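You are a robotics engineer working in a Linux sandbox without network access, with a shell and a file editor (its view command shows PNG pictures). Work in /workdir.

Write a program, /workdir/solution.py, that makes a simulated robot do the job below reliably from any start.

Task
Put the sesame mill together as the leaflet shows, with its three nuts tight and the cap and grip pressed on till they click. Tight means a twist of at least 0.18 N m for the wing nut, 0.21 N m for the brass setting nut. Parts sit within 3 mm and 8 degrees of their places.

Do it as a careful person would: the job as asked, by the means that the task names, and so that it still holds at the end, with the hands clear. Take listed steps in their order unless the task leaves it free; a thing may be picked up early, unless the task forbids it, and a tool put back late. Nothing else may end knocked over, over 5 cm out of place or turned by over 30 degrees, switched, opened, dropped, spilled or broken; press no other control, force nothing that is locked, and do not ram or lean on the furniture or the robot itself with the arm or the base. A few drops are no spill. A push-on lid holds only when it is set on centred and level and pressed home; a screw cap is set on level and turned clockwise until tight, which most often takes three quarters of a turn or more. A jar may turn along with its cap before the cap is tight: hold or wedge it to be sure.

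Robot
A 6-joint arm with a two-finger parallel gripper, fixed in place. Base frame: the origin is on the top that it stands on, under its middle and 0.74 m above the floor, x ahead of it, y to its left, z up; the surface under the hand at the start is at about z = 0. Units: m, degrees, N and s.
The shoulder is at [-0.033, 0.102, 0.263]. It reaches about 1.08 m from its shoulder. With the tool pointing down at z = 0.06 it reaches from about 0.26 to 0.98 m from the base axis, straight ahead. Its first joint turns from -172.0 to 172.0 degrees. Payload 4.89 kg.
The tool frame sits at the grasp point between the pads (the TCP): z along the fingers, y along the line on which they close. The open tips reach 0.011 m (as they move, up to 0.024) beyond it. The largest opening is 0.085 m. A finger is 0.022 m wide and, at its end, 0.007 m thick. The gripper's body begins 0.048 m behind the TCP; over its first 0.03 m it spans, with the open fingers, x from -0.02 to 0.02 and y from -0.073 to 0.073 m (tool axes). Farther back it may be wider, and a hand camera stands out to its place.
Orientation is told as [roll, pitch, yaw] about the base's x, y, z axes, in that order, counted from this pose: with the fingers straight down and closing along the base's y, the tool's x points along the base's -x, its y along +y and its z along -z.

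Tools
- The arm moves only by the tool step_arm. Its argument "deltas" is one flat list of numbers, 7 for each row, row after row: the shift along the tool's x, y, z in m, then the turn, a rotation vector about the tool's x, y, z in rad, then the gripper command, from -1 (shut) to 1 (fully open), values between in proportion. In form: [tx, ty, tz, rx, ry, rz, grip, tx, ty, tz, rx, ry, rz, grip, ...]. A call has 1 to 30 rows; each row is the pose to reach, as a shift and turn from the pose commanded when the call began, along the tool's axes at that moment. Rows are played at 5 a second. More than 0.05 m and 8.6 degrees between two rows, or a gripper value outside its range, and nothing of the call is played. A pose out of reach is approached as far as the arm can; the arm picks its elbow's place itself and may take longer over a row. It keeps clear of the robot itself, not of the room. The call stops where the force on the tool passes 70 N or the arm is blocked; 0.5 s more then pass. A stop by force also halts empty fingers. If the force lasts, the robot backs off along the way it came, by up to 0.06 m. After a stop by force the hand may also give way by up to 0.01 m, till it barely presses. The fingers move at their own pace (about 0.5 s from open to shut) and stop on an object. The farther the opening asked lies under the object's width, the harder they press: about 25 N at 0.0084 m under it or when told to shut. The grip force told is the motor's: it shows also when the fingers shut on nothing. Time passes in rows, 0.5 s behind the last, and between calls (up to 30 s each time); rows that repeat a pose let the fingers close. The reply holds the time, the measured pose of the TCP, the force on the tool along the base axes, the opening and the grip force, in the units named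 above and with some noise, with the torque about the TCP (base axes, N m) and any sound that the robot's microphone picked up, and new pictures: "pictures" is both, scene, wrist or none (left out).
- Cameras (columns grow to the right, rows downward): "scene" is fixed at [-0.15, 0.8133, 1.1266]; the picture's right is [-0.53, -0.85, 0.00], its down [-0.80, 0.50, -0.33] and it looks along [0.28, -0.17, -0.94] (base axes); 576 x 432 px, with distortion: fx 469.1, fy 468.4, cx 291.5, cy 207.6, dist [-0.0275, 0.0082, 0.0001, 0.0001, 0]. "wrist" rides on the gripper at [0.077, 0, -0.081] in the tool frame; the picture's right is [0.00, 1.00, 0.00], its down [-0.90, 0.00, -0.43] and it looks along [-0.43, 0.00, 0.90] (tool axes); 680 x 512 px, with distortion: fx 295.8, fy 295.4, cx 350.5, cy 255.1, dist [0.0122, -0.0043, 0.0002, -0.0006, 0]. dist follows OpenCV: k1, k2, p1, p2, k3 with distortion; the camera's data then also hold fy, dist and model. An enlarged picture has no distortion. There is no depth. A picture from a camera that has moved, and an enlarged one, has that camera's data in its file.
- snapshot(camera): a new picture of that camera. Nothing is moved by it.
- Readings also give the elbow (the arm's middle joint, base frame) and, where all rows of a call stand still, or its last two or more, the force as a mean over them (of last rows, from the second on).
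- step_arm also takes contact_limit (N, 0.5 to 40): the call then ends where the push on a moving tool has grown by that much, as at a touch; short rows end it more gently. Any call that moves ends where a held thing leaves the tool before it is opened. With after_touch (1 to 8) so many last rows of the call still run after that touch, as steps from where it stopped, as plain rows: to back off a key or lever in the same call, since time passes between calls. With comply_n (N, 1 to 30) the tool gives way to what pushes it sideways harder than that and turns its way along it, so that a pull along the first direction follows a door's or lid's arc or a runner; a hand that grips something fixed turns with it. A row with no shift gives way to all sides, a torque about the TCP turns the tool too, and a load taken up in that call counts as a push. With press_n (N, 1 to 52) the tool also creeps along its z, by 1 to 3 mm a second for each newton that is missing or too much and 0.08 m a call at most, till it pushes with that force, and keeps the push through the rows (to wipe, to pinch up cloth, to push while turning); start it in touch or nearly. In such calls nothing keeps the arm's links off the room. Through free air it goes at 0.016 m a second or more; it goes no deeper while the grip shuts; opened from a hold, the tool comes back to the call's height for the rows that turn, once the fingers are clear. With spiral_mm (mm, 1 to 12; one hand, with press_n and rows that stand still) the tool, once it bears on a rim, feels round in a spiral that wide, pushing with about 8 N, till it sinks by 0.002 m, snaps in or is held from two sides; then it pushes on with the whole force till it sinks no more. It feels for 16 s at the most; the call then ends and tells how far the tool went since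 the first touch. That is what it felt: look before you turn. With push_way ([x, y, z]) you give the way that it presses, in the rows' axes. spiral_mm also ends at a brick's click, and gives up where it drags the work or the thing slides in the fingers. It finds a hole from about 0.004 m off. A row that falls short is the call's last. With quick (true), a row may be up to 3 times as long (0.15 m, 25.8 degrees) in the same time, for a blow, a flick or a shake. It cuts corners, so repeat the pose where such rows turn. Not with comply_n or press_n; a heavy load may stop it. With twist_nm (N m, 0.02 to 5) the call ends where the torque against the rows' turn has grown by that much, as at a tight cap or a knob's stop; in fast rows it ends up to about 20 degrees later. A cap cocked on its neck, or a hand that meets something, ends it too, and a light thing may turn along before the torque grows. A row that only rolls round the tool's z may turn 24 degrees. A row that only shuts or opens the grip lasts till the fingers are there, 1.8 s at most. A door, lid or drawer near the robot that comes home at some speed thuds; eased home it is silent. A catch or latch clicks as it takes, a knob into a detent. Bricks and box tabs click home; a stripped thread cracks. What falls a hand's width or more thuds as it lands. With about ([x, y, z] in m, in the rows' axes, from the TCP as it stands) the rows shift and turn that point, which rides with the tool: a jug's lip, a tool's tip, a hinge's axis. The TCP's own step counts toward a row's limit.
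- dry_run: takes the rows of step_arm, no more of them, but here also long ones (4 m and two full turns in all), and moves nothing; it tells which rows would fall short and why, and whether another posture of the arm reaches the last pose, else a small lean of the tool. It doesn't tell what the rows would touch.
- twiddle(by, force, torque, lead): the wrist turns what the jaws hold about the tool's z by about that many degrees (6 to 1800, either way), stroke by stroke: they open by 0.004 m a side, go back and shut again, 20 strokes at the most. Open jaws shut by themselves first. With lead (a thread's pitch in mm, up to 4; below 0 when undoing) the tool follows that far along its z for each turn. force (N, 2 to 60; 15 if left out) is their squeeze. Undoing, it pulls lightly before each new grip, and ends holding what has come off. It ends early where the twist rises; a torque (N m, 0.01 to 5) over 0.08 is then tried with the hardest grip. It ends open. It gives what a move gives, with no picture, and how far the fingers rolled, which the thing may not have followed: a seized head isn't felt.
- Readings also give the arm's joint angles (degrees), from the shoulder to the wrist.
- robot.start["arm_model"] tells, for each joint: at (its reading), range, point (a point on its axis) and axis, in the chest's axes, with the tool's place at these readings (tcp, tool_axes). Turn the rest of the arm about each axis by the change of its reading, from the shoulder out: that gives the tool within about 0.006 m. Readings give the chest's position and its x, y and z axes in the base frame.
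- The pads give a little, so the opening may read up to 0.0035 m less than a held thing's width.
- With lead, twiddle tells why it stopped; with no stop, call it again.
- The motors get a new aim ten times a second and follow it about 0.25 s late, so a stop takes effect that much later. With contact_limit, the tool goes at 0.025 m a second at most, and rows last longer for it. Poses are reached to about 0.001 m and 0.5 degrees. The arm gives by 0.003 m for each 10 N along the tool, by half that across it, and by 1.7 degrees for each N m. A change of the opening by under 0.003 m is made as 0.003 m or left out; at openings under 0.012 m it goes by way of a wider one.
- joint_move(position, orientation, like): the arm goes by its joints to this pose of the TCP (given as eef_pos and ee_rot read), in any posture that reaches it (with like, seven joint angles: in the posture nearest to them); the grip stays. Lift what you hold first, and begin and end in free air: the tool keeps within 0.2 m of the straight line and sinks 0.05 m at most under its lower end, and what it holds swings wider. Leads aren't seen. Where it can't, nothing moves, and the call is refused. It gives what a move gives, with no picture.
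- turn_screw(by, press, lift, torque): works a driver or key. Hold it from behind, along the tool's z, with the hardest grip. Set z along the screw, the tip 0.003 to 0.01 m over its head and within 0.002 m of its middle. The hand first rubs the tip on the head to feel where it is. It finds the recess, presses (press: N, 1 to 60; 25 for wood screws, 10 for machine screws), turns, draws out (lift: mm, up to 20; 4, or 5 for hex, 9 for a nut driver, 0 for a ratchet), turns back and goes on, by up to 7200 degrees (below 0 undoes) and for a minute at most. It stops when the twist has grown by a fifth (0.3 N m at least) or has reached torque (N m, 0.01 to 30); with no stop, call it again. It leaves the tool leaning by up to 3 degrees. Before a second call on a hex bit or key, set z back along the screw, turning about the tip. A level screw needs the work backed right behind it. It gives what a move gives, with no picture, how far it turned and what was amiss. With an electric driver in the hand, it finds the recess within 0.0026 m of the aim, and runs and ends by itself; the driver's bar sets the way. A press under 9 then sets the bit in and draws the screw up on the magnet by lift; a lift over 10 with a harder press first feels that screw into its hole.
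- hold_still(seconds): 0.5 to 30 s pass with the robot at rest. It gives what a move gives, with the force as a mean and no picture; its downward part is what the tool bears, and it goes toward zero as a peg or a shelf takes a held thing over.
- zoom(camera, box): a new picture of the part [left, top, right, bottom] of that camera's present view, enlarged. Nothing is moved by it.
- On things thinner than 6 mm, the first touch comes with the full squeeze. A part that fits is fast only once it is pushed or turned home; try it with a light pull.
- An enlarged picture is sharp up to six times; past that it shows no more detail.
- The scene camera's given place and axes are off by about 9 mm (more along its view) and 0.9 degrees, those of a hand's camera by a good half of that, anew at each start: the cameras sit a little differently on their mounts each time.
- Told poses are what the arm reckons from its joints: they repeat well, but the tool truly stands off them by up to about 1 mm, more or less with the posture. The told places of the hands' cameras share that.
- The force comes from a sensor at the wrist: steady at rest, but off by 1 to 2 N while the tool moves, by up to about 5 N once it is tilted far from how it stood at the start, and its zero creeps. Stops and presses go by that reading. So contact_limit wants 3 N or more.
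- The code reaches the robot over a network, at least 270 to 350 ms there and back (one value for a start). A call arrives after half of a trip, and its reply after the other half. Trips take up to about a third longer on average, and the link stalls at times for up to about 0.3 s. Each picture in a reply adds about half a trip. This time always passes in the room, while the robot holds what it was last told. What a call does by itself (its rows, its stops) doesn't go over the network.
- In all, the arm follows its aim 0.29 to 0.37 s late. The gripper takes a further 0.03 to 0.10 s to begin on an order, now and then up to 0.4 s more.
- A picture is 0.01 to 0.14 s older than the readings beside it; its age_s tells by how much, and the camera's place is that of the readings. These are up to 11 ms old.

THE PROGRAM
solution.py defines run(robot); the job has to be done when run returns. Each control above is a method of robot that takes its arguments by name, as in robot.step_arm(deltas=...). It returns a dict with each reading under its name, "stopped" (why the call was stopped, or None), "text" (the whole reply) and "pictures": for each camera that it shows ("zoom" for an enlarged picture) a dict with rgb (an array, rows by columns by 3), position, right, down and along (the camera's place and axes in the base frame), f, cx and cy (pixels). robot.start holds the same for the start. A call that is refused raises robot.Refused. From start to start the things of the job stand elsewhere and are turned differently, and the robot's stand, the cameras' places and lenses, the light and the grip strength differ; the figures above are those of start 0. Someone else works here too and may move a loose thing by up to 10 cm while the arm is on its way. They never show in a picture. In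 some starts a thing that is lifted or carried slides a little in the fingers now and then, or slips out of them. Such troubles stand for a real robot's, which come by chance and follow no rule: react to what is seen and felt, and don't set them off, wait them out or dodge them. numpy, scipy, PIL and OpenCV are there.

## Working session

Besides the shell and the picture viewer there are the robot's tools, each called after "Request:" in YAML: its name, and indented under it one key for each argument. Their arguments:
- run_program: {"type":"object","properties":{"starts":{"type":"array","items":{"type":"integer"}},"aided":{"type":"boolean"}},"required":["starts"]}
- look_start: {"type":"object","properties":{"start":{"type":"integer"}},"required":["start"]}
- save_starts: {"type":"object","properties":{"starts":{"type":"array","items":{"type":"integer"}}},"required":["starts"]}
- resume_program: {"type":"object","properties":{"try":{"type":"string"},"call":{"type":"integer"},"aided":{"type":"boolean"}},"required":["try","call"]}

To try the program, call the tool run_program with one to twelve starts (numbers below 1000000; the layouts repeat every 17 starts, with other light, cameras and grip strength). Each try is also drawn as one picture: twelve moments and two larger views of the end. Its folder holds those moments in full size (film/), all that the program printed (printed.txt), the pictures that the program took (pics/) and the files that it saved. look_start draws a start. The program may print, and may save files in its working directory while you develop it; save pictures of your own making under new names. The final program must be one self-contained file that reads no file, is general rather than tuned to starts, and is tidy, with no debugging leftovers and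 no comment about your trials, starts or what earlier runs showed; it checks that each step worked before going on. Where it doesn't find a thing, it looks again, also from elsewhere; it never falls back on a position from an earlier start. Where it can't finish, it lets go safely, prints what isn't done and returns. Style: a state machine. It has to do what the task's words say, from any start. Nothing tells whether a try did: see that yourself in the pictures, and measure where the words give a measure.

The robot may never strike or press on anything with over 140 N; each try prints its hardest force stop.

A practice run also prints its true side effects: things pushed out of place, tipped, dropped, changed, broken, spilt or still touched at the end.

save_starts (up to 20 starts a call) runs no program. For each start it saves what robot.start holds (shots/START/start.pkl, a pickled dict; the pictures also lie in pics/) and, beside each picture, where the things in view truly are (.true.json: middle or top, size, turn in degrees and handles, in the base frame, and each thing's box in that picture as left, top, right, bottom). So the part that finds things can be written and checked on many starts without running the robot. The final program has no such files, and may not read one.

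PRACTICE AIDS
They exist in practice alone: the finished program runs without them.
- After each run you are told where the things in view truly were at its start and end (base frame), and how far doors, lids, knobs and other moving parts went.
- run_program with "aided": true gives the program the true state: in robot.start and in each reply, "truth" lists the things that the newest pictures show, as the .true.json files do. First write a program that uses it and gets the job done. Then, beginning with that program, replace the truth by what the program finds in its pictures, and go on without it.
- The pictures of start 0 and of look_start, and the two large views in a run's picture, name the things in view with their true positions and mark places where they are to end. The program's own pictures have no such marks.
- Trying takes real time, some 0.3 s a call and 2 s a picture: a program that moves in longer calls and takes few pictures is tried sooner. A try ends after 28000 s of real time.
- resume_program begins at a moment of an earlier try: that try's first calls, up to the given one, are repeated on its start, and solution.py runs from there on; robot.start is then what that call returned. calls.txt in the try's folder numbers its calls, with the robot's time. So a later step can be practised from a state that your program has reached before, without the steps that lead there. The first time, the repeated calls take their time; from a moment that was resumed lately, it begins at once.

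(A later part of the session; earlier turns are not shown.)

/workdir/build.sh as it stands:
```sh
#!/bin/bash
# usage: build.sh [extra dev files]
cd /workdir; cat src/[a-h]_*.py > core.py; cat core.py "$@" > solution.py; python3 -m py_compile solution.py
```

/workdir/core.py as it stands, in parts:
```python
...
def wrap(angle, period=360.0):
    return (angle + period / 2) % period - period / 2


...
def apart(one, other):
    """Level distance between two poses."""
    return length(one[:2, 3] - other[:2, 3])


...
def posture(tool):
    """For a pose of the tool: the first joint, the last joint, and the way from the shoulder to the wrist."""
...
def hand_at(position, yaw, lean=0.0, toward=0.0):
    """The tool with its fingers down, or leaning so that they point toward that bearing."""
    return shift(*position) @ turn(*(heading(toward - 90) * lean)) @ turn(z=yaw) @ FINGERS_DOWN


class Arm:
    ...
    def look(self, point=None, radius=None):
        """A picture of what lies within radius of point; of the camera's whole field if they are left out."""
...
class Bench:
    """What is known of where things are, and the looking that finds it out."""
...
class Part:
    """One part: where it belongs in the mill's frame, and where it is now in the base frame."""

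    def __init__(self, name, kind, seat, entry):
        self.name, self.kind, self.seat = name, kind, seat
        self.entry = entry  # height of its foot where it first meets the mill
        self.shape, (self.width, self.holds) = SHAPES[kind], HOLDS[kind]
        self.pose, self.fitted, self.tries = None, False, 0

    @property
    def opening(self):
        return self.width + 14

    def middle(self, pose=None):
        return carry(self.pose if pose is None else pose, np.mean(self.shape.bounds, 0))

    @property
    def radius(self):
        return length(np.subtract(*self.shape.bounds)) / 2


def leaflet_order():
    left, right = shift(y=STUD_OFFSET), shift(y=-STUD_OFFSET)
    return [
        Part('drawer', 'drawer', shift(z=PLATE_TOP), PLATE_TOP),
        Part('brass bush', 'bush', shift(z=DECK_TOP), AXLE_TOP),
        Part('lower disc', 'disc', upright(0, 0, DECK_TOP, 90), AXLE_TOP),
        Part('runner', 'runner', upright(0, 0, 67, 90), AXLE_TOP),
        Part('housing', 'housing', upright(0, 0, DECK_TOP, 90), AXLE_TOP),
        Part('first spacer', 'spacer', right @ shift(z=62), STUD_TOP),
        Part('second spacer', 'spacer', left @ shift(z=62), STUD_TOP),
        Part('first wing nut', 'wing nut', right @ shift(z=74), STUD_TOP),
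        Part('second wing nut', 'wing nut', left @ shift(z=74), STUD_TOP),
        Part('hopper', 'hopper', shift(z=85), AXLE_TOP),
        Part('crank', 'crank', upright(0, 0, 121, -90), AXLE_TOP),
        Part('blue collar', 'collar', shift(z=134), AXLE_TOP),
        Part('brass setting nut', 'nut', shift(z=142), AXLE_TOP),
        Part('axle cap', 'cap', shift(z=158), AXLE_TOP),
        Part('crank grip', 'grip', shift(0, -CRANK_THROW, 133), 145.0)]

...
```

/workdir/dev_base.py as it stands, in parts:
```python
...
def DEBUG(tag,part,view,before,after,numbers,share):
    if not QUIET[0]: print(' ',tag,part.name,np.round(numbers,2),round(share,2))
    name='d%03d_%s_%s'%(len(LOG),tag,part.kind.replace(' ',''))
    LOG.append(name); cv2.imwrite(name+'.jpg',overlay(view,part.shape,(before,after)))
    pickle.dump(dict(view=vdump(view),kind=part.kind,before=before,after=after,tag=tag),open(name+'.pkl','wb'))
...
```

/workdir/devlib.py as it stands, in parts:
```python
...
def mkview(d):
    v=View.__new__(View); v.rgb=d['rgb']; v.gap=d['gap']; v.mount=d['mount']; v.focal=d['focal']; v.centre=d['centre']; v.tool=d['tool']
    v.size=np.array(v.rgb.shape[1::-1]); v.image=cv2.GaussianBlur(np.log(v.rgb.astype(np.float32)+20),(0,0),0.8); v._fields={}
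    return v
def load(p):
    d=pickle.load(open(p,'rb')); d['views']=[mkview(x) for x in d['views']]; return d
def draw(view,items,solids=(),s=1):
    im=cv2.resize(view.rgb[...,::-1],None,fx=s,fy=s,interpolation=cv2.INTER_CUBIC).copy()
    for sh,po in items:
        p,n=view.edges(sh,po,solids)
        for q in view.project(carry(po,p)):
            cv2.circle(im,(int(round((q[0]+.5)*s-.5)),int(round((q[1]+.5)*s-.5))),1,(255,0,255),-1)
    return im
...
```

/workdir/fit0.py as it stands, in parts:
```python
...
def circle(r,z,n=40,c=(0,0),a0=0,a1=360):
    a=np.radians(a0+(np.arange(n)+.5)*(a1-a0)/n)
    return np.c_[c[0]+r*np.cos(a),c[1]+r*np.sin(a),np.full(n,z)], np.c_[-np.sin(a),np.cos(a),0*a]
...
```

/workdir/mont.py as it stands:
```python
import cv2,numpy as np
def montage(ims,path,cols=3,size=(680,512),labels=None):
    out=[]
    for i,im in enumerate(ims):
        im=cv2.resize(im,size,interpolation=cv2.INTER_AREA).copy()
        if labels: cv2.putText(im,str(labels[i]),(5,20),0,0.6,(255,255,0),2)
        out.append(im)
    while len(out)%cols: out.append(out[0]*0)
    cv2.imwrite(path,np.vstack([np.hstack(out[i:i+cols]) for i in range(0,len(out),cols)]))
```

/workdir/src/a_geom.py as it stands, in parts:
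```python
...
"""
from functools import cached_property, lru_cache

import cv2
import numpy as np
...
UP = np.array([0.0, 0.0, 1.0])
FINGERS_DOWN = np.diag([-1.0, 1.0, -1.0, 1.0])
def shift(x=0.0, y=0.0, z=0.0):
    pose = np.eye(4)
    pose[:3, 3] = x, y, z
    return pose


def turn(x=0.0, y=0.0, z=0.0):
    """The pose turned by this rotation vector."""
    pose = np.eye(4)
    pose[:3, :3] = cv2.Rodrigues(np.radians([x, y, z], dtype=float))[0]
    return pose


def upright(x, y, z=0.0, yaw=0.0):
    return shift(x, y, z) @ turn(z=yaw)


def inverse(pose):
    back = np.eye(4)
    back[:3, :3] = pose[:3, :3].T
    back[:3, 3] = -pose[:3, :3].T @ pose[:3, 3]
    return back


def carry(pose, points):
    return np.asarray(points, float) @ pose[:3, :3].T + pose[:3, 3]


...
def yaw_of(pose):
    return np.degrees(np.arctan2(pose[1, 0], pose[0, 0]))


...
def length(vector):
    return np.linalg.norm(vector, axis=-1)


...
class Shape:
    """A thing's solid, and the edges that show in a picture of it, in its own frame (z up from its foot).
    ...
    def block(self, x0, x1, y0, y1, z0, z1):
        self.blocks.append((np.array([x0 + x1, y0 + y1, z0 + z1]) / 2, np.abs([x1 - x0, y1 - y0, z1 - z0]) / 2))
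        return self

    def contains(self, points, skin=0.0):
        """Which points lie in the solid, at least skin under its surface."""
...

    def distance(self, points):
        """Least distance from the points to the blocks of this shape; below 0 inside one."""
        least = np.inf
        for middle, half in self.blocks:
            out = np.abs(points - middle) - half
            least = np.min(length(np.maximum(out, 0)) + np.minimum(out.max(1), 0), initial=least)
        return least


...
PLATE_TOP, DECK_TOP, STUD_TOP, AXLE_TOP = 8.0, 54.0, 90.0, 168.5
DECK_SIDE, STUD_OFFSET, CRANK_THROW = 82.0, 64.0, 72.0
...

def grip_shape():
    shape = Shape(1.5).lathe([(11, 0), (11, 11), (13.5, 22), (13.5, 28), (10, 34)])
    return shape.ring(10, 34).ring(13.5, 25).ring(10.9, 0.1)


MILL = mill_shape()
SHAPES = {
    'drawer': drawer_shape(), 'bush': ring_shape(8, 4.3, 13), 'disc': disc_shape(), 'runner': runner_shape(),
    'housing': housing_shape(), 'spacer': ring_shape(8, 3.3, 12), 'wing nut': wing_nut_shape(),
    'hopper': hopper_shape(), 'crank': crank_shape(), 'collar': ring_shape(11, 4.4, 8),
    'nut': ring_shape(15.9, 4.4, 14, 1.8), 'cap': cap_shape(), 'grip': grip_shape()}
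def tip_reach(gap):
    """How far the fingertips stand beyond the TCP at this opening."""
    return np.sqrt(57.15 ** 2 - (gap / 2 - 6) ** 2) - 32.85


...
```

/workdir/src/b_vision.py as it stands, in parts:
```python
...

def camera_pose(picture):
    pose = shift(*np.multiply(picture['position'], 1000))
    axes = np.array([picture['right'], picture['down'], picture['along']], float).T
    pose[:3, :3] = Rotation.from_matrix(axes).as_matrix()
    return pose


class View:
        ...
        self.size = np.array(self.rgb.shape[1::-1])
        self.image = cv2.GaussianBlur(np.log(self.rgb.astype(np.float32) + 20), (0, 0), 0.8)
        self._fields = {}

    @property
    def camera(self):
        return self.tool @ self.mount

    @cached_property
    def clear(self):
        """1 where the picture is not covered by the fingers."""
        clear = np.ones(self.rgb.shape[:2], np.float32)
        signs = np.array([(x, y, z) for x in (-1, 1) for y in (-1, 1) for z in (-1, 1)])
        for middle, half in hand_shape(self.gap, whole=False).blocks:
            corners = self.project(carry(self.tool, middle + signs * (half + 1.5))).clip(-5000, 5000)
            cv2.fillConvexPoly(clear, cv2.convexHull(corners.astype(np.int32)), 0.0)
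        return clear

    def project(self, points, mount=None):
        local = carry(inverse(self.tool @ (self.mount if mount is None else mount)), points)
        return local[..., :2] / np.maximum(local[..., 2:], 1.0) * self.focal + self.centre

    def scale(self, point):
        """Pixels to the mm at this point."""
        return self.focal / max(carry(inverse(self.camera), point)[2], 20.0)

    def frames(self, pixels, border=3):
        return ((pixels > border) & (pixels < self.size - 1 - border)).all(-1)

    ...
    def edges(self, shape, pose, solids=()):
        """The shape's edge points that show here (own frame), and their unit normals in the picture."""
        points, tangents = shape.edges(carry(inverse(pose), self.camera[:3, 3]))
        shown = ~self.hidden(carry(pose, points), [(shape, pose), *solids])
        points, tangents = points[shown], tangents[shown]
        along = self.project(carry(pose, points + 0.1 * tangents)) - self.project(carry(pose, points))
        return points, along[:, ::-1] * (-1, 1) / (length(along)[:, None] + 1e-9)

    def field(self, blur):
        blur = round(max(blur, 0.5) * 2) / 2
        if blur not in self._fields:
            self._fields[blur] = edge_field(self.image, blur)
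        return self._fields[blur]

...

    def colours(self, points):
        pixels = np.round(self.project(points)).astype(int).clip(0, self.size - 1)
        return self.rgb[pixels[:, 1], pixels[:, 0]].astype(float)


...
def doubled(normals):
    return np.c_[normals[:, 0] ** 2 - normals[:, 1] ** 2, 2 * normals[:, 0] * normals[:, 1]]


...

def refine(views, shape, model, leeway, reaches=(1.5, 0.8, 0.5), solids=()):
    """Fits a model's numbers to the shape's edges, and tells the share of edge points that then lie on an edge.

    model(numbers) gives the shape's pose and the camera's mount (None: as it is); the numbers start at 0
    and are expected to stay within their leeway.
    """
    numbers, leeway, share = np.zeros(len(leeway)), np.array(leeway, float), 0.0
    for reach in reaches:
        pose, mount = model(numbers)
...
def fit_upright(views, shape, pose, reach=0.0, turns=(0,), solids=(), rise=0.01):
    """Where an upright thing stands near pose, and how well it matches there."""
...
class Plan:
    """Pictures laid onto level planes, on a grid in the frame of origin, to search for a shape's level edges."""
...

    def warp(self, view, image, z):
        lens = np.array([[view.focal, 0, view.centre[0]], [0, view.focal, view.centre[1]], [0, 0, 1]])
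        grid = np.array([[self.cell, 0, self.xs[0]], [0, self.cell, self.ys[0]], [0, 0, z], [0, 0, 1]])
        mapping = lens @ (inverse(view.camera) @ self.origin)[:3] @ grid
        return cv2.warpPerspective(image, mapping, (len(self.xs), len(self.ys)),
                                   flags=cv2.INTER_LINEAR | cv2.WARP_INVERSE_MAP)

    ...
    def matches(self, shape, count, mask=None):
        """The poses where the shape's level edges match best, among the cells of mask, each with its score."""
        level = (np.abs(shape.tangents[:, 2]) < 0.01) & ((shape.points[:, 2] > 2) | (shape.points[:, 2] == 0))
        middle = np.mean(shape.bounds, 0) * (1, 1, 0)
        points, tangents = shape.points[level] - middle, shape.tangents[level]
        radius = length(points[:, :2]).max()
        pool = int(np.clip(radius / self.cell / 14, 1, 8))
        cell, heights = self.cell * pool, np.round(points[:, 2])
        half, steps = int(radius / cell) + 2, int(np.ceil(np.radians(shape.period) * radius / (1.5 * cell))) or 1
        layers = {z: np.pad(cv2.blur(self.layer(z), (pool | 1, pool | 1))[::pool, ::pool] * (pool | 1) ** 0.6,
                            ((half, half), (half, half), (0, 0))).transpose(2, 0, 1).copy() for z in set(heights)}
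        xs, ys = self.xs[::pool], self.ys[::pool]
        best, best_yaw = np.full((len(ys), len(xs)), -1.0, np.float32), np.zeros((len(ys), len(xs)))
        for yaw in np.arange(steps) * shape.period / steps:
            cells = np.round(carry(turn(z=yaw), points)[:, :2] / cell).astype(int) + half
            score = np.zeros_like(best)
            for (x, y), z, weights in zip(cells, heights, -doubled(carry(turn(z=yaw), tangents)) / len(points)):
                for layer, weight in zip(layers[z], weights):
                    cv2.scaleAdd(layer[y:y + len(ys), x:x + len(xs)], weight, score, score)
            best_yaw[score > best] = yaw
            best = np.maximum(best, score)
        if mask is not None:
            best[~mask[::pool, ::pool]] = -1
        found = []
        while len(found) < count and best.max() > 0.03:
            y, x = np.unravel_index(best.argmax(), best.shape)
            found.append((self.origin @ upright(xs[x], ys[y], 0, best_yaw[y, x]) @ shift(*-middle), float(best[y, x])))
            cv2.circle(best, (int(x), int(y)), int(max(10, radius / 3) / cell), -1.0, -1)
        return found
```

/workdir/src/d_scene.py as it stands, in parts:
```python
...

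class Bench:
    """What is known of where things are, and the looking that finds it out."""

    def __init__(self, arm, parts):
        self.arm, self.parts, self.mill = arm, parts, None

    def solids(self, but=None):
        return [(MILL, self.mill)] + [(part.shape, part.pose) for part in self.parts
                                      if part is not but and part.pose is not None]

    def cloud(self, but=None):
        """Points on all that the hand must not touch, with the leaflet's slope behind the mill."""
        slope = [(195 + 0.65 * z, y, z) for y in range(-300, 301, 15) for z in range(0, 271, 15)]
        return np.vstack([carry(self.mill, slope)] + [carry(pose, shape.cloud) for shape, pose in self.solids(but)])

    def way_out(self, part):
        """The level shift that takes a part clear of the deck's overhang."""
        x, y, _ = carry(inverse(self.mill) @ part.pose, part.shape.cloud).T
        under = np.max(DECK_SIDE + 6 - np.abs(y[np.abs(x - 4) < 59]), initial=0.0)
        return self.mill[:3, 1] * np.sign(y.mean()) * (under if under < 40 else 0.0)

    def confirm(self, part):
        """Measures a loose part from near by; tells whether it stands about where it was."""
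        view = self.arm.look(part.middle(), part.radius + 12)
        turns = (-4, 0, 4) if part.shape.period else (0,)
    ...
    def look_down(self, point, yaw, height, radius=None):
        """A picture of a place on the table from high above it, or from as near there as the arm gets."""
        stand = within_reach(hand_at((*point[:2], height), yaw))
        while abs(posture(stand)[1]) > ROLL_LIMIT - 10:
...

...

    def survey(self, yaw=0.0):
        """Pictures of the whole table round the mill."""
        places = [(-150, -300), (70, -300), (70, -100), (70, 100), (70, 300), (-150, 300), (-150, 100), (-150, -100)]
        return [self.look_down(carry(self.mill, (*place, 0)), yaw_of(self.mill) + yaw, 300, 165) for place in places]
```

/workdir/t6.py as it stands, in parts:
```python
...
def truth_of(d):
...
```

```bash
cd /workdir; cp -r src src_old1; python3 - <<'E'
s=open('src/a_geom.py').read()
s=s.replace('''    def distance(self, points):''','''    @cached_property
    def body(self):
        """Points inside the upper part of the solid, where its colour shows."""
        axes = [np.linspace(low, high, 19) for low, high in zip(*self.bounds)]
        grid = np.stack(np.meshgrid(*axes), -1).reshape(-1, 3)
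        grid = grid[self.contains(grid, 1.0)]
        return grid[grid[:, 2] >= np.quantile(grid[:, 2], 0.6)]

    def distance(self, points):''')
s=s.replace("from functools import cached_property, lru_cache\n","from functools import cached_property, lru_cache\nfrom typing import NamedTuple\n")
open('src/a_geom.py','w').write(s)

s=open('src/b_vision.py').read()
s=s.replace('''def camera_pose(picture):''','''# Tints are log(red / green) and log(blue / green), counted from those of the table.
TINTS = {'table': (0, 0), 'wood': (0.065, -0.13), 'brass': (-0.03, -0.42), 'grey': (-0.18, 0.26), 'red': (0.72, 0.19),
         'blue': (-0.5, 0.67), 'orange': (0.4, -0.45), 'green': (-0.7, 0.1)}


def colour_of(tints):
    """The name of the nearest colour, for each of the tints."""
    return np.array(list(TINTS))[length(np.asarray(tints)[..., None, :] - list(TINTS.values())).argmin(-1)]


def camera_pose(picture):''')
s=s.replace('''    def colours(self, points):
        pixels = np.round(self.project(points)).astype(int).clip(0, self.size - 1)
        return self.rgb[pixels[:, 1], pixels[:, 0]].astype(float)
''','''    def tints(self, points):
        """The tints at these points; not a number where the picture doesn't show them or is burnt out."""
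        pixels = self.project(points)
        x, y = np.moveaxis(np.round(pixels).astype(int).clip(0, self.size - 1), -1, 0)
        logs = np.log(self.rgb[y, x] + 8.0)
        shown = self.frames(pixels) & (self.clear[y, x] > 0) & (self.rgb[y, x].max(-1) < 252)
        return np.where(shown[..., None], logs[..., ::2] - logs[..., 1:2], np.nan)


def median_tint(views, points):
    tints = np.vstack([view.tints(points) for view in views])
    tints = tints[~np.isnan(tints[:, 0])]
    return np.median(tints, 0) if len(tints) > 8 else None
''')
s=s.replace("((shape.points[:, 2] > 2) | (shape.points[:, 2] == 0))","(shape.points[:, 2] > 2)")
s=s.replace('''    def warp(self, view, image, z):''','''    def outside(self, solids):
        """The cells that lie under none of the (shape, pose) solids."""
        covered = np.zeros((len(self.ys), len(self.xs)), np.uint8)
        for shape, pose in solids:
            cells = (carry(inverse(self.origin) @ pose, shape.cloud)[:, :2] - (self.xs[0], self.ys[0])) / self.cell
            for x, y in np.unique(np.round(cells).astype(int), axis=0):
                cv2.circle(covered, (int(x), int(y)), 2, 1, -1)
        covered = cv2.morphologyEx(covered, cv2.MORPH_CLOSE, np.ones((9, 9)))
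        outlines, _ = cv2.findContours(covered, cv2.RETR_EXTERNAL, cv2.CHAIN_APPROX_SIMPLE)
        return cv2.drawContours(covered, outlines, -1, 1, -1) == 0

    def warp(self, view, image, z):''')
open('src/b_vision.py','w').write(s)

s=open('src/d_scene.py').read()
a=s.index('class Bench:')
head=s[:a]
body=s[a:]
head+='''def leaflet_shape():
    """A board that leans back; its frame lies at the middle of its front edge."""
    shape = Shape(3.0)
    for z in range(0, 265, 15):
        shape.block(z / 2, 193, -210, 210, z, z + 15)
    return shape


def find_leaflet(view, mill, table_tint):
    """Where the leaflet stands behind the mill: the place with paper within its outline and wood round it."""
    rim = [(y, 8) for y in range(-195, 196, 15)] + [(y, z) for y in (-202, 202) for z in range(15, 90, 10)]
    within = np.array([(0.6 * z, y, z) for y, z in rim])
    without = np.array([(-8, y, 0) if z == 8 else (0.6 * z, y * 1.1, z) for y, z in rim])
    shifts = np.stack(np.meshgrid(np.arange(70, 300, 6), np.arange(-240, 240, 8), 0), -1).reshape(-1, 1, 3)

    def paper(points, yaw):
        tints = view.tints(carry(mill, carry(turn(z=yaw), points) + shifts)) - table_tint
        return np.nan_to_num(np.clip((tints[..., 1] - tints[..., 0]) / 0.22 - 1, -1, 1)).sum(1)

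    yaws = np.arange(-20, 21, 2)
    scores = np.array([paper(within, yaw) - paper(without, yaw) for yaw in yaws])
    turned, shifted = np.unravel_index(scores.argmax(), scores.shape)
    return mill @ upright(*shifts[shifted, 0], yaws[turned])


'''
b0=body.index("    def way_out(self, part):"); b1=body.index("    def survey(self")
body='''class Bench:
    """What is known of where things are, and the looking that finds it out."""

    def __init__(self, arm, parts):
        self.arm, self.parts = arm, parts
        self.mill = self.leaflet = self.table_tint = None

    def solids(self, but=None):
        return [(MILL, self.mill)] + [(part.shape, part.pose) for part in self.parts
                                      if part is not but and part.pose is not None]

    def cloud(self, but=None):
        """Points on all that the hand must not touch."""
        slope = [(z / 2 - 6, y, z) for y in range(-220, 221, 10) for z in range(0, 271, 10)]
        return np.vstack([carry(self.leaflet, slope)] + [carry(pose, shape.cloud) for shape, pose in self.solids(but)])

'''+body[b0:b1]+'''    def survey(self, yaw=0.0):
        """Finds the leaflet and all loose parts, in pictures of the whole table round the mill."""
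        places = [(-170, -310), (80, -310), (80, -105), (80, 105), (80, 310), (-170, 310), (-170, 105), (-170, -105)]
        yaw += yaw_of(self.mill)
        views = [self.look_down(carry(self.mill, (*place, 0)), yaw, 300, 175) for place in places]
        if self.leaflet is None:
            table = np.stack(np.meshgrid(np.arange(-280, 90, 10), np.arange(-400, 400, 10), 0), -1).reshape(-1, 3)
            self.table_tint = median_tint(views, carry(self.mill, table))
            view = self.look_down(carry(self.mill, (130, 0, 0)), yaw, 380)
            self.leaflet = find_leaflet(view, self.mill, self.table_tint)
        loose = [part for part in self.parts if not part.mounted]
        for part in loose:
            part.pose = None
        self.locate(loose, Plan(views, self.mill, (-380, 300), (-520, 520)))

    def search(self, part, middle):
        """Looks for one part round a place on the table, from two sides."""
        part.pose = None
        yaw = posture(hand_at((*middle[:2], 300), 0))[0]
        views = [self.look_down(middle, yaw + side, 300, 175) for side in (-45, 45)]
        self.locate([part], Plan(views, shift(*middle[:2]), (-190, 190), (-190, 190)))

    def locate(self, wanted, plan):
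        """Gives each wanted part, the large ones first, the free place where its edges and colour match best."""
        for part in sorted(wanted, key=lambda part: -part.radius):
            solids, found = self.solids(), []
            for pose, score in plan.matches(part.shape, 8, plan.outside([(LEAFLET, self.leaflet), *solids])):
                middle = part.middle(pose)
                views = sorted(plan.views, key=lambda view: length(view.project(middle) - view.size / 2))[:3]
                views = [view for view in views if view.frames(view.project(middle))]
                tint = median_tint(views, carry(pose, part.shape.body)) if views else None
                if views and (tint is None or colour_of(tint - self.table_tint) == part.colour):
                    pose, share = fit_upright(views, part.shape, pose, part.radius / 10,
                                              (-2, 0, 2) if part.shape.period else (0,), solids)
                    found.append((share * score, share, pose))
            _, share, pose = max(found, key=lambda match: match[0], default=(0, 0, None))
            DEBUG_FOUND(part, found)
            if share > 0.55:
                part.pose = pose

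    def on_post(self, part, seat):
        """Where the part stands over its seat, as seen from here; None if it is not to be seen there."""
        top = part.entry - part.seat[2, 3]
        view = self.arm.look(part.middle(seat) + 4 * UP, part.radius + 14)
        solids, turns = self.solids(but=part), range(-part.twist, part.twist + 1, 6)
        poses = [shift(z=height) @ seat @ turn(z=angle) for angle in turns for height in np.arange(-1, min(top, 20), 1.0)]
        pose = max(poses, key=lambda pose: edge_score(view, part.shape, pose, solids))

        def model(n):
            return shift(*n[:3]) @ pose @ turn(z=n[3]), None

        numbers, share = refine([view], part.shape, model, (0.1, 0.1, 1.0, 5 if part.shape.period else 0.01),
                                solids=solids)
        DEBUG('seated', part, view, seat, model(numbers)[0], np.r_[(model(numbers)[0] - seat)[:3, 3], yaw_of(inverse(seat) @ model(numbers)[0])], share)
        return model(numbers)[0] if share > 0.4 else None
'''
head=head.replace("def find_leaflet(","LEAFLET = leaflet_shape()\n\n\ndef find_leaflet(")
open('src/d_scene.py','w').write(head+body)

s=open('src/b_vision.py').read()
s=s.replace('''def refine(views''','''def edge_score(view, shape, pose, solids):
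    """How well the shape's edges match the picture in this pose."""
    points, normals = view.edges(shape, pose, solids)
    x, y = np.round(view.project(carry(pose, points))).astype(int).T
    return np.sum(view.field(0.4 * view.scale(pose[:3, 3]))[y, x] * doubled(normals)) / max(len(points), 30)


def refine(views''')
open('src/b_vision.py','w').write(s)
E
cat > src/e_parts.py <<'E'


# ---------------------------------------------------------------- the parts

ANY_SIDE, BY_THE_SIDES, BY_THE_ENDS = range(0, 360, 15), (90, 270), (0, 180)
OFF_THE_FLATS = [angle + half for angle in range(-45, 46, 15) for half in (0, 180)]


class Hold(NamedTuple):
    """A way to grip a part: tool is in the part's frame, width lies between the pads, a low cost is better."""
    tool: np.ndarray
    width: float
    cost: float

    @property
    def opening(self):
        return max(self.width + 11, 16)


def holds(width, floor, sides, leans=(0,), spot=(0, 0), cost=0.0):
    """Holds that close on a spot of a part from these sides, with no corner of a finger lower than floor.

    A leaning hand has its camera on the upper side. Earlier leans are better.
    """
    return [Hold(shift(*spot) @ turn(z=side - 90) @ shift(lean / 7, 0, floor + 9 * np.sin(np.radians(lean)) + lean / 25)
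                 @ FINGERS_DOWN @ turn(y=lean) @ shift(z=-tip_reach(width)), width, cost + 3 * rank)
            for rank, lean in enumerate(leans) for side in sides]


def drawer_holds():
    by_the_box = [holds(52, 12, BY_THE_SIDES, (0, 15), (x, 0), abs(x) / 10) for x in (0, -15, 15, 28)]
    by_a_wall = [holds(4, 22, BY_THE_SIDES, (0, 15), (x, y), 6 + abs(x) / 10) for x in (0, -25) for y in (-24, 24)]
    return sum(by_the_box + by_a_wall, holds(14, 16, BY_THE_SIDES, (0, 15), (-61, 0), 8))


def hopper_holds():
    """They pinch its sloping wall."""
    return [Hold(turn(z=side) @ shift(32, 0, 20) @ turn(y=45) @ turn(z=half) @ FINGERS_DOWN @ shift(z=-tip_reach(2)), 3, 0)
            for side in ANY_SIDE for half in (-90, 90)]


def ring_holds(width, leans):
    """Low holds, and high ones for a ring that stands against the mill's plate."""
    return holds(width, 1.5, ANY_SIDE, leans) + holds(width, PLATE_TOP + 1, ANY_SIDE, cost=12)


HOLDS = {
    'drawer': drawer_holds(),
    'bush': ring_holds(16, (26,)),
    'disc': holds(56, 1.5, OFF_THE_FLATS, (26,)) + holds(50, 1.5, BY_THE_SIDES, (26,), cost=4),
    'runner': holds(20, 35, ANY_SIDE, (0, 20)),
    'housing': holds(44, 32.5, ANY_SIDE, (26,)),
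    'spacer': ring_holds(16, (0, 15, 26)),
    'wing nut': holds(14, 2, BY_THE_SIDES, (0, 15)) + holds(34, 10, BY_THE_ENDS, cost=12),
    'hopper': hopper_holds(),
    'crank': (holds(28, 1.5, BY_THE_SIDES, (0, 15)) + holds(14, 1.5, BY_THE_SIDES, (0, 15), (32, 0), 6)
              + holds(14, 1.5, BY_THE_SIDES, (0, 15), (42, 0), 8)),
    'collar': holds(22, 1.3, ANY_SIDE, (0, 15, 26)),
    'nut': ring_holds(32, (0, 15)),
    'cap': ring_holds(16, (0, 15)),
    'grip': holds(27, 14, ANY_SIDE, (0, 15, 26))}
COLOURS = {'drawer': 'wood', 'grip': 'wood', 'bush': 'brass', 'nut': 'brass', 'housing': 'red', 'cap': 'red',
           'collar': 'blue'}


class Thread(NamedTuple):
    pitch: float
    travel: float  # how far over its seat the nut first takes the thread
    tight: float  # the twist in N m that it is given


THREADS = {'wing nut': Thread(1.0, 6.0, 0.31), 'nut': Thread(1.25, 7.5, 0.33)}
SNAP_TRAVEL = {'cap': 1.0, 'grip': 1.4}


class Part:
    """One part: where it belongs in the mill's frame, and where it is now in the base frame."""

    def __init__(self, name, kind, seat, entry):
        self.name, self.kind, self.seat = name, kind, seat
        self.entry = entry  # height of its foot where it first meets the mill
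        self.shape, self.holds, self.colour = SHAPES[kind], HOLDS[kind], COLOURS.get(kind, 'grey')
        self.thread = THREADS.get(kind)
        self.travel = self.thread.travel if self.thread else SNAP_TRAVEL.get(kind, 0.0)
        self.twist = 90 if kind == 'wing nut' else 6 if self.shape.period else 0  # how far it may stand turned
        self.pose, self.mounted, self.done, self.setbacks = None, False, False, 0

    def middle(self, pose=None):
        return carry(self.pose if pose is None else pose, np.mean(self.shape.bounds, 0))

    @property
    def radius(self):
        return length(np.subtract(*self.shape.bounds)) / 2


def leaflet_order():
    left, right = shift(y=STUD_OFFSET), shift(y=-STUD_OFFSET)
    return [
        Part('drawer', 'drawer', shift(z=PLATE_TOP), PLATE_TOP + 15),
        Part('brass bush', 'bush', shift(z=DECK_TOP), AXLE_TOP),
        Part('lower disc', 'disc', upright(0, 0, DECK_TOP, 90), AXLE_TOP),
        Part('runner', 'runner', upright(0, 0, 67, 90), AXLE_TOP),
        Part('housing', 'housing', upright(0, 0, DECK_TOP, 90), AXLE_TOP),
        Part('first spacer', 'spacer', right @ shift(z=62), STUD_TOP),
        Part('second spacer', 'spacer', left @ shift(z=62), STUD_TOP),
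        Part('first wing nut', 'wing nut', right @ shift(z=74), STUD_TOP),
        Part('second wing nut', 'wing nut', left @ shift(z=74), STUD_TOP),
        Part('hopper', 'hopper', shift(z=86), AXLE_TOP),
        Part('crank', 'crank', upright(0, 0, 122, -90), AXLE_TOP),
        Part('blue collar', 'collar', shift(z=134), AXLE_TOP),
        Part('brass setting nut', 'nut', shift(z=142), AXLE_TOP),
        Part('axle cap', 'cap', shift(z=160), AXLE_TOP),
        Part('crank grip', 'grip', shift(0, -CRANK_THROW, 134), 146.0)]
E
python3 - <<'E'
s=open('/workdir/src/a_geom.py').read()
print(s[s.index('def grip_shape'):s.index('MILL = ')])
E
ls runs/0{13,14,20,21}_start4/*seated*.pkl
```

```text
def grip_shape():
    shape = Shape(1.5).lathe([(11, 0), (11, 11), (13.5, 22), (13.5, 28), (10, 34)])
    return shape.ring(10, 34).ring(13.5, 25).ring(10.9, 0.1)



runs/013_start4/d002_seated_drawer.pkl
runs/013_start4/d005_seated_bush.pkl
runs/013_start4/d008_seated_disc.pkl
runs/014_start4/d002_seated_drawer.pkl
runs/014_start4/d005_seated_bush.pkl
runs/014_start4/d008_seated_disc.pkl
runs/014_start4/d012_seated_runner.pkl
runs/014_start4/d015_seated_housing.pkl
runs/014_start4/d018_seated_spacer.pkl
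runs/014_start4/d021_seated_spacer.pkl
runs/020_start4/d002_seated_wingnut.pkl
runs/020_start4/d005_seated_wingnut.pkl
runs/020_start4/d008_seated_hopper.pkl
runs/020_start4/d011_seated_crank.pkl
runs/020_start4/d014_seated_collar.pkl
runs/020_start4/d017_seated_nut.pkl
runs/021_start4/d000_seated_crank.pkl
runs/021_start4/d001_seated_crank.pkl
runs/021_start4/d004_seated_cap.pkl
runs/021_start4/d007_seated_grip.pkl
```

```bash
cd /workdir; ./build.sh; cat > t10.py <<'E'
from t6 import *
import glob,os
import core
def DF(part,found):
    f=sorted(found,key=lambda m:-m[0]); LAST[part.name]=' '.join('%.2f/%.2f'%m[:2] for m in f[:3])
LAST={}; core.DEBUG_FOUND=DF
for s in sys.argv[1:]:
    d=load('runs/%s/survey.pkl'%s); vs=d['views'][d['n']:d['n']+8]; tr=truth_of(d); M=d['mill']
    b=Bench(None,leaflet_order()); b.mill=M; t0=time.time()
    table = np.stack(np.meshgrid(np.arange(-280, 90, 10), np.arange(-400, 400, 10), 0), -1).reshape(-1, 3)
    b.table_tint=median_tint(vs,carry(M,table))
    v=d['views'][d['n']+8] if len(d['views'])>d['n']+8 else d['views'][0]
    b.leaflet=find_leaflet(v,M,b.table_tint)
    t=[t for t in d['truth'] if 'leaflet' in t['name']]
    if t: t=t[0]; P=upright(t['centre'][0]*1000,t['centre'][1]*1000,0,t['yaw']+90)@shift(-96.5); e=inverse(P)@b.leaflet; print(s,'leaflet err',e[:2,3],round(yaw_of(e)),'%.1fs'%(time.time()-t0))
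    b.locate(b.parts,Plan(vs,M,(-380,300),(-520,520)))
    for p in b.parts:
        if p.pose is None: print('  MISSING',p.name,LAST[p.name]); continue
        q=min((x[1] for x in tr if x[0]==p.kind),key=lambda q:apart(q,p.pose))
        print('  ',p.kind,'%.1f'%apart(q,p.pose),'%.0f'%wrap(yaw_of(inverse(q)@p.pose),p.shape.period) if p.shape.period else '',LAST[p.name],end=';')
    print('%.1fs'%(time.time()-t0))
E
python3 t10.py 012_start4 012_start5 012_start12
cat > t11.py <<'E'
from devlib import *
import glob,core,time
from mont import montage
ims=[]
def DB(tag,part,view,before,after,n,share): print(part.name,n,round(share,2)); ims.append(draw(view,[(part.shape,after)],B.solids(but=part)))
core.DEBUG=DB
st=pickle.load(open('runs/021_start4/state_crank_grip.pkl','rb'))
class FA:
    def look(s,*a): return s.v
B=Bench(FA(),leaflet_order()); B.mill=st['mill']
fs=sorted(glob.glob('runs/014_start4/*seated*.pkl'))+['runs/020_start4/d002_seated_wingnut.pkl']+sorted(glob.glob('runs/020_start4/*seated*.pkl'))[1:]+sorted(glob.glob('runs/021_start4/*seated*.pkl'))[2:]
for part,f in zip(B.parts,fs):
    d=pickle.load(open(f,'rb')); B.arm.v=mkview(d['view']); t=time.time()
    if part.kind!='drawer': B.on_post(part,B.mill@part.seat)
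    part.pose=B.mill@part.seat
montage(ims,'tmp/a.png',5,(400,301),['']*len(ims))
E
python3 t11.py
```

```text
012_start4 leaflet err [ 3.18 -6.19] -3 0.7s
   drawer 0.3 0 1.19/0.77 0.91/0.68;   bush 0.4  0.75/0.90;   disc 0.1 0 0.54/0.78;   runner 0.6 1 0.54/0.77 0.20/0.58 0.07/0.41;   housing 0.8 -0 1.00/0.80 0.13/0.29;   spacer 0.4  0.71/0.79 0.59/0.65;   spacer 0.2  0.59/0.65;   wing nut 0.6 0 0.56/0.82 0.55/0.80 0.26/0.43;   wing nut 0.4 -1 0.55/0.80 0.26/0.43 0.18/0.30;   hopper 0.5  1.11/0.92 0.10/0.27 0.09/0.23;   crank 0.8 0 0.90/0.78;   collar 0.8  0.76/0.88;   nut 0.7  0.74/0.83;   cap 0.6  0.59/0.85;   grip 0.2  0.45/0.82;13.1s
012_start5 leaflet err [-7.09  3.74] -1 0.6s
   drawer 1.3 -0 1.23/0.80 1.11/0.73 0.32/0.42;   bush 1.1  0.73/0.85;   disc 0.7 2 0.56/0.82;   runner 0.8 0 0.56/0.79 0.21/0.57 0.04/0.22;   housing 0.4 0 1.23/0.91;   spacer 0.7  0.64/0.71 0.50/0.59;   spacer 0.8  0.50/0.59;   wing nut 1.2 0 0.59/0.81 0.54/0.79 0.23/0.38;   wing nut 0.6 -1 0.54/0.79 0.23/0.38 0.19/0.37;   hopper 0.6  1.19/0.91 0.07/0.21;   crank 1.2 0 0.70/0.66;   collar 1.4  0.85/0.96;   nut 0.6  0.69/0.79;   cap 1.0  0.48/0.85;   grip 0.5  0.49/0.85 0.09/0.25;13.2s
012_start12 leaflet err [-3.15  9.75] 1 0.6s
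   drawer 1.0 0 1.09/0.76 1.05/0.71;   bush 0.7  0.70/0.89;   disc 0.5 -0 0.69/0.90;   runner 0.5 0 0.65/0.91 0.22/0.60 0.08/0.44;   housing 0.4 0 1.13/0.90;   spacer 0.8  0.76/0.84 0.74/0.84;   spacer 1.3  0.74/0.84;   wing nut 1.0 -1 0.60/0.85 0.56/0.83 0.27/0.44;   wing nut 0.8 -1 0.56/0.83 0.27/0.44 0.22/0.37;   hopper 0.9  1.08/0.92 0.12/0.29 0.07/0.24;   crank 0.1 0 1.01/0.86;   collar 1.2  0.88/0.98;   nut 1.2  0.73/0.83;   cap 1.2  0.76/0.95;   grip 0.4  0.49/0.88 0.11/0.35;12.8s
brass bush [ 0.12  0.19 -0.49 -0.  ] 0.89
lower disc [ 0.    0.27 -2.44 -0.24] 0.85
runner [ 0.14 -0.01  0.35  0.29] 0.78
housing [-0.12  0.03  1.35 -0.42] 0.67
first spacer [-0.07  0.14  0.97 -0.  ] 0.76
second spacer [-0.1   0.09  2.18 -0.  ] 0.88
first wing nut [ 0.1  -0.14  0.65 35.8 ] 0.82
second wing nut [ 0.08  0.11  0.67 43.19] 0.83
hopper [-0.79  0.14 -0.03  0.  ] 0.78
crank [ 0.15 -0.06  8.68  0.02] 0.51
blue collar [-0.15 -0.16  2.11  0.  ] 0.82
brass setting nut [ 0.05 -0.18  1.35  0.  ] 0.78
axle cap [-0.15 -0.04  2.1   0.  ] 0.93
crank grip [-0.05 -0.18  1.04 -0.  ] 0.75
```

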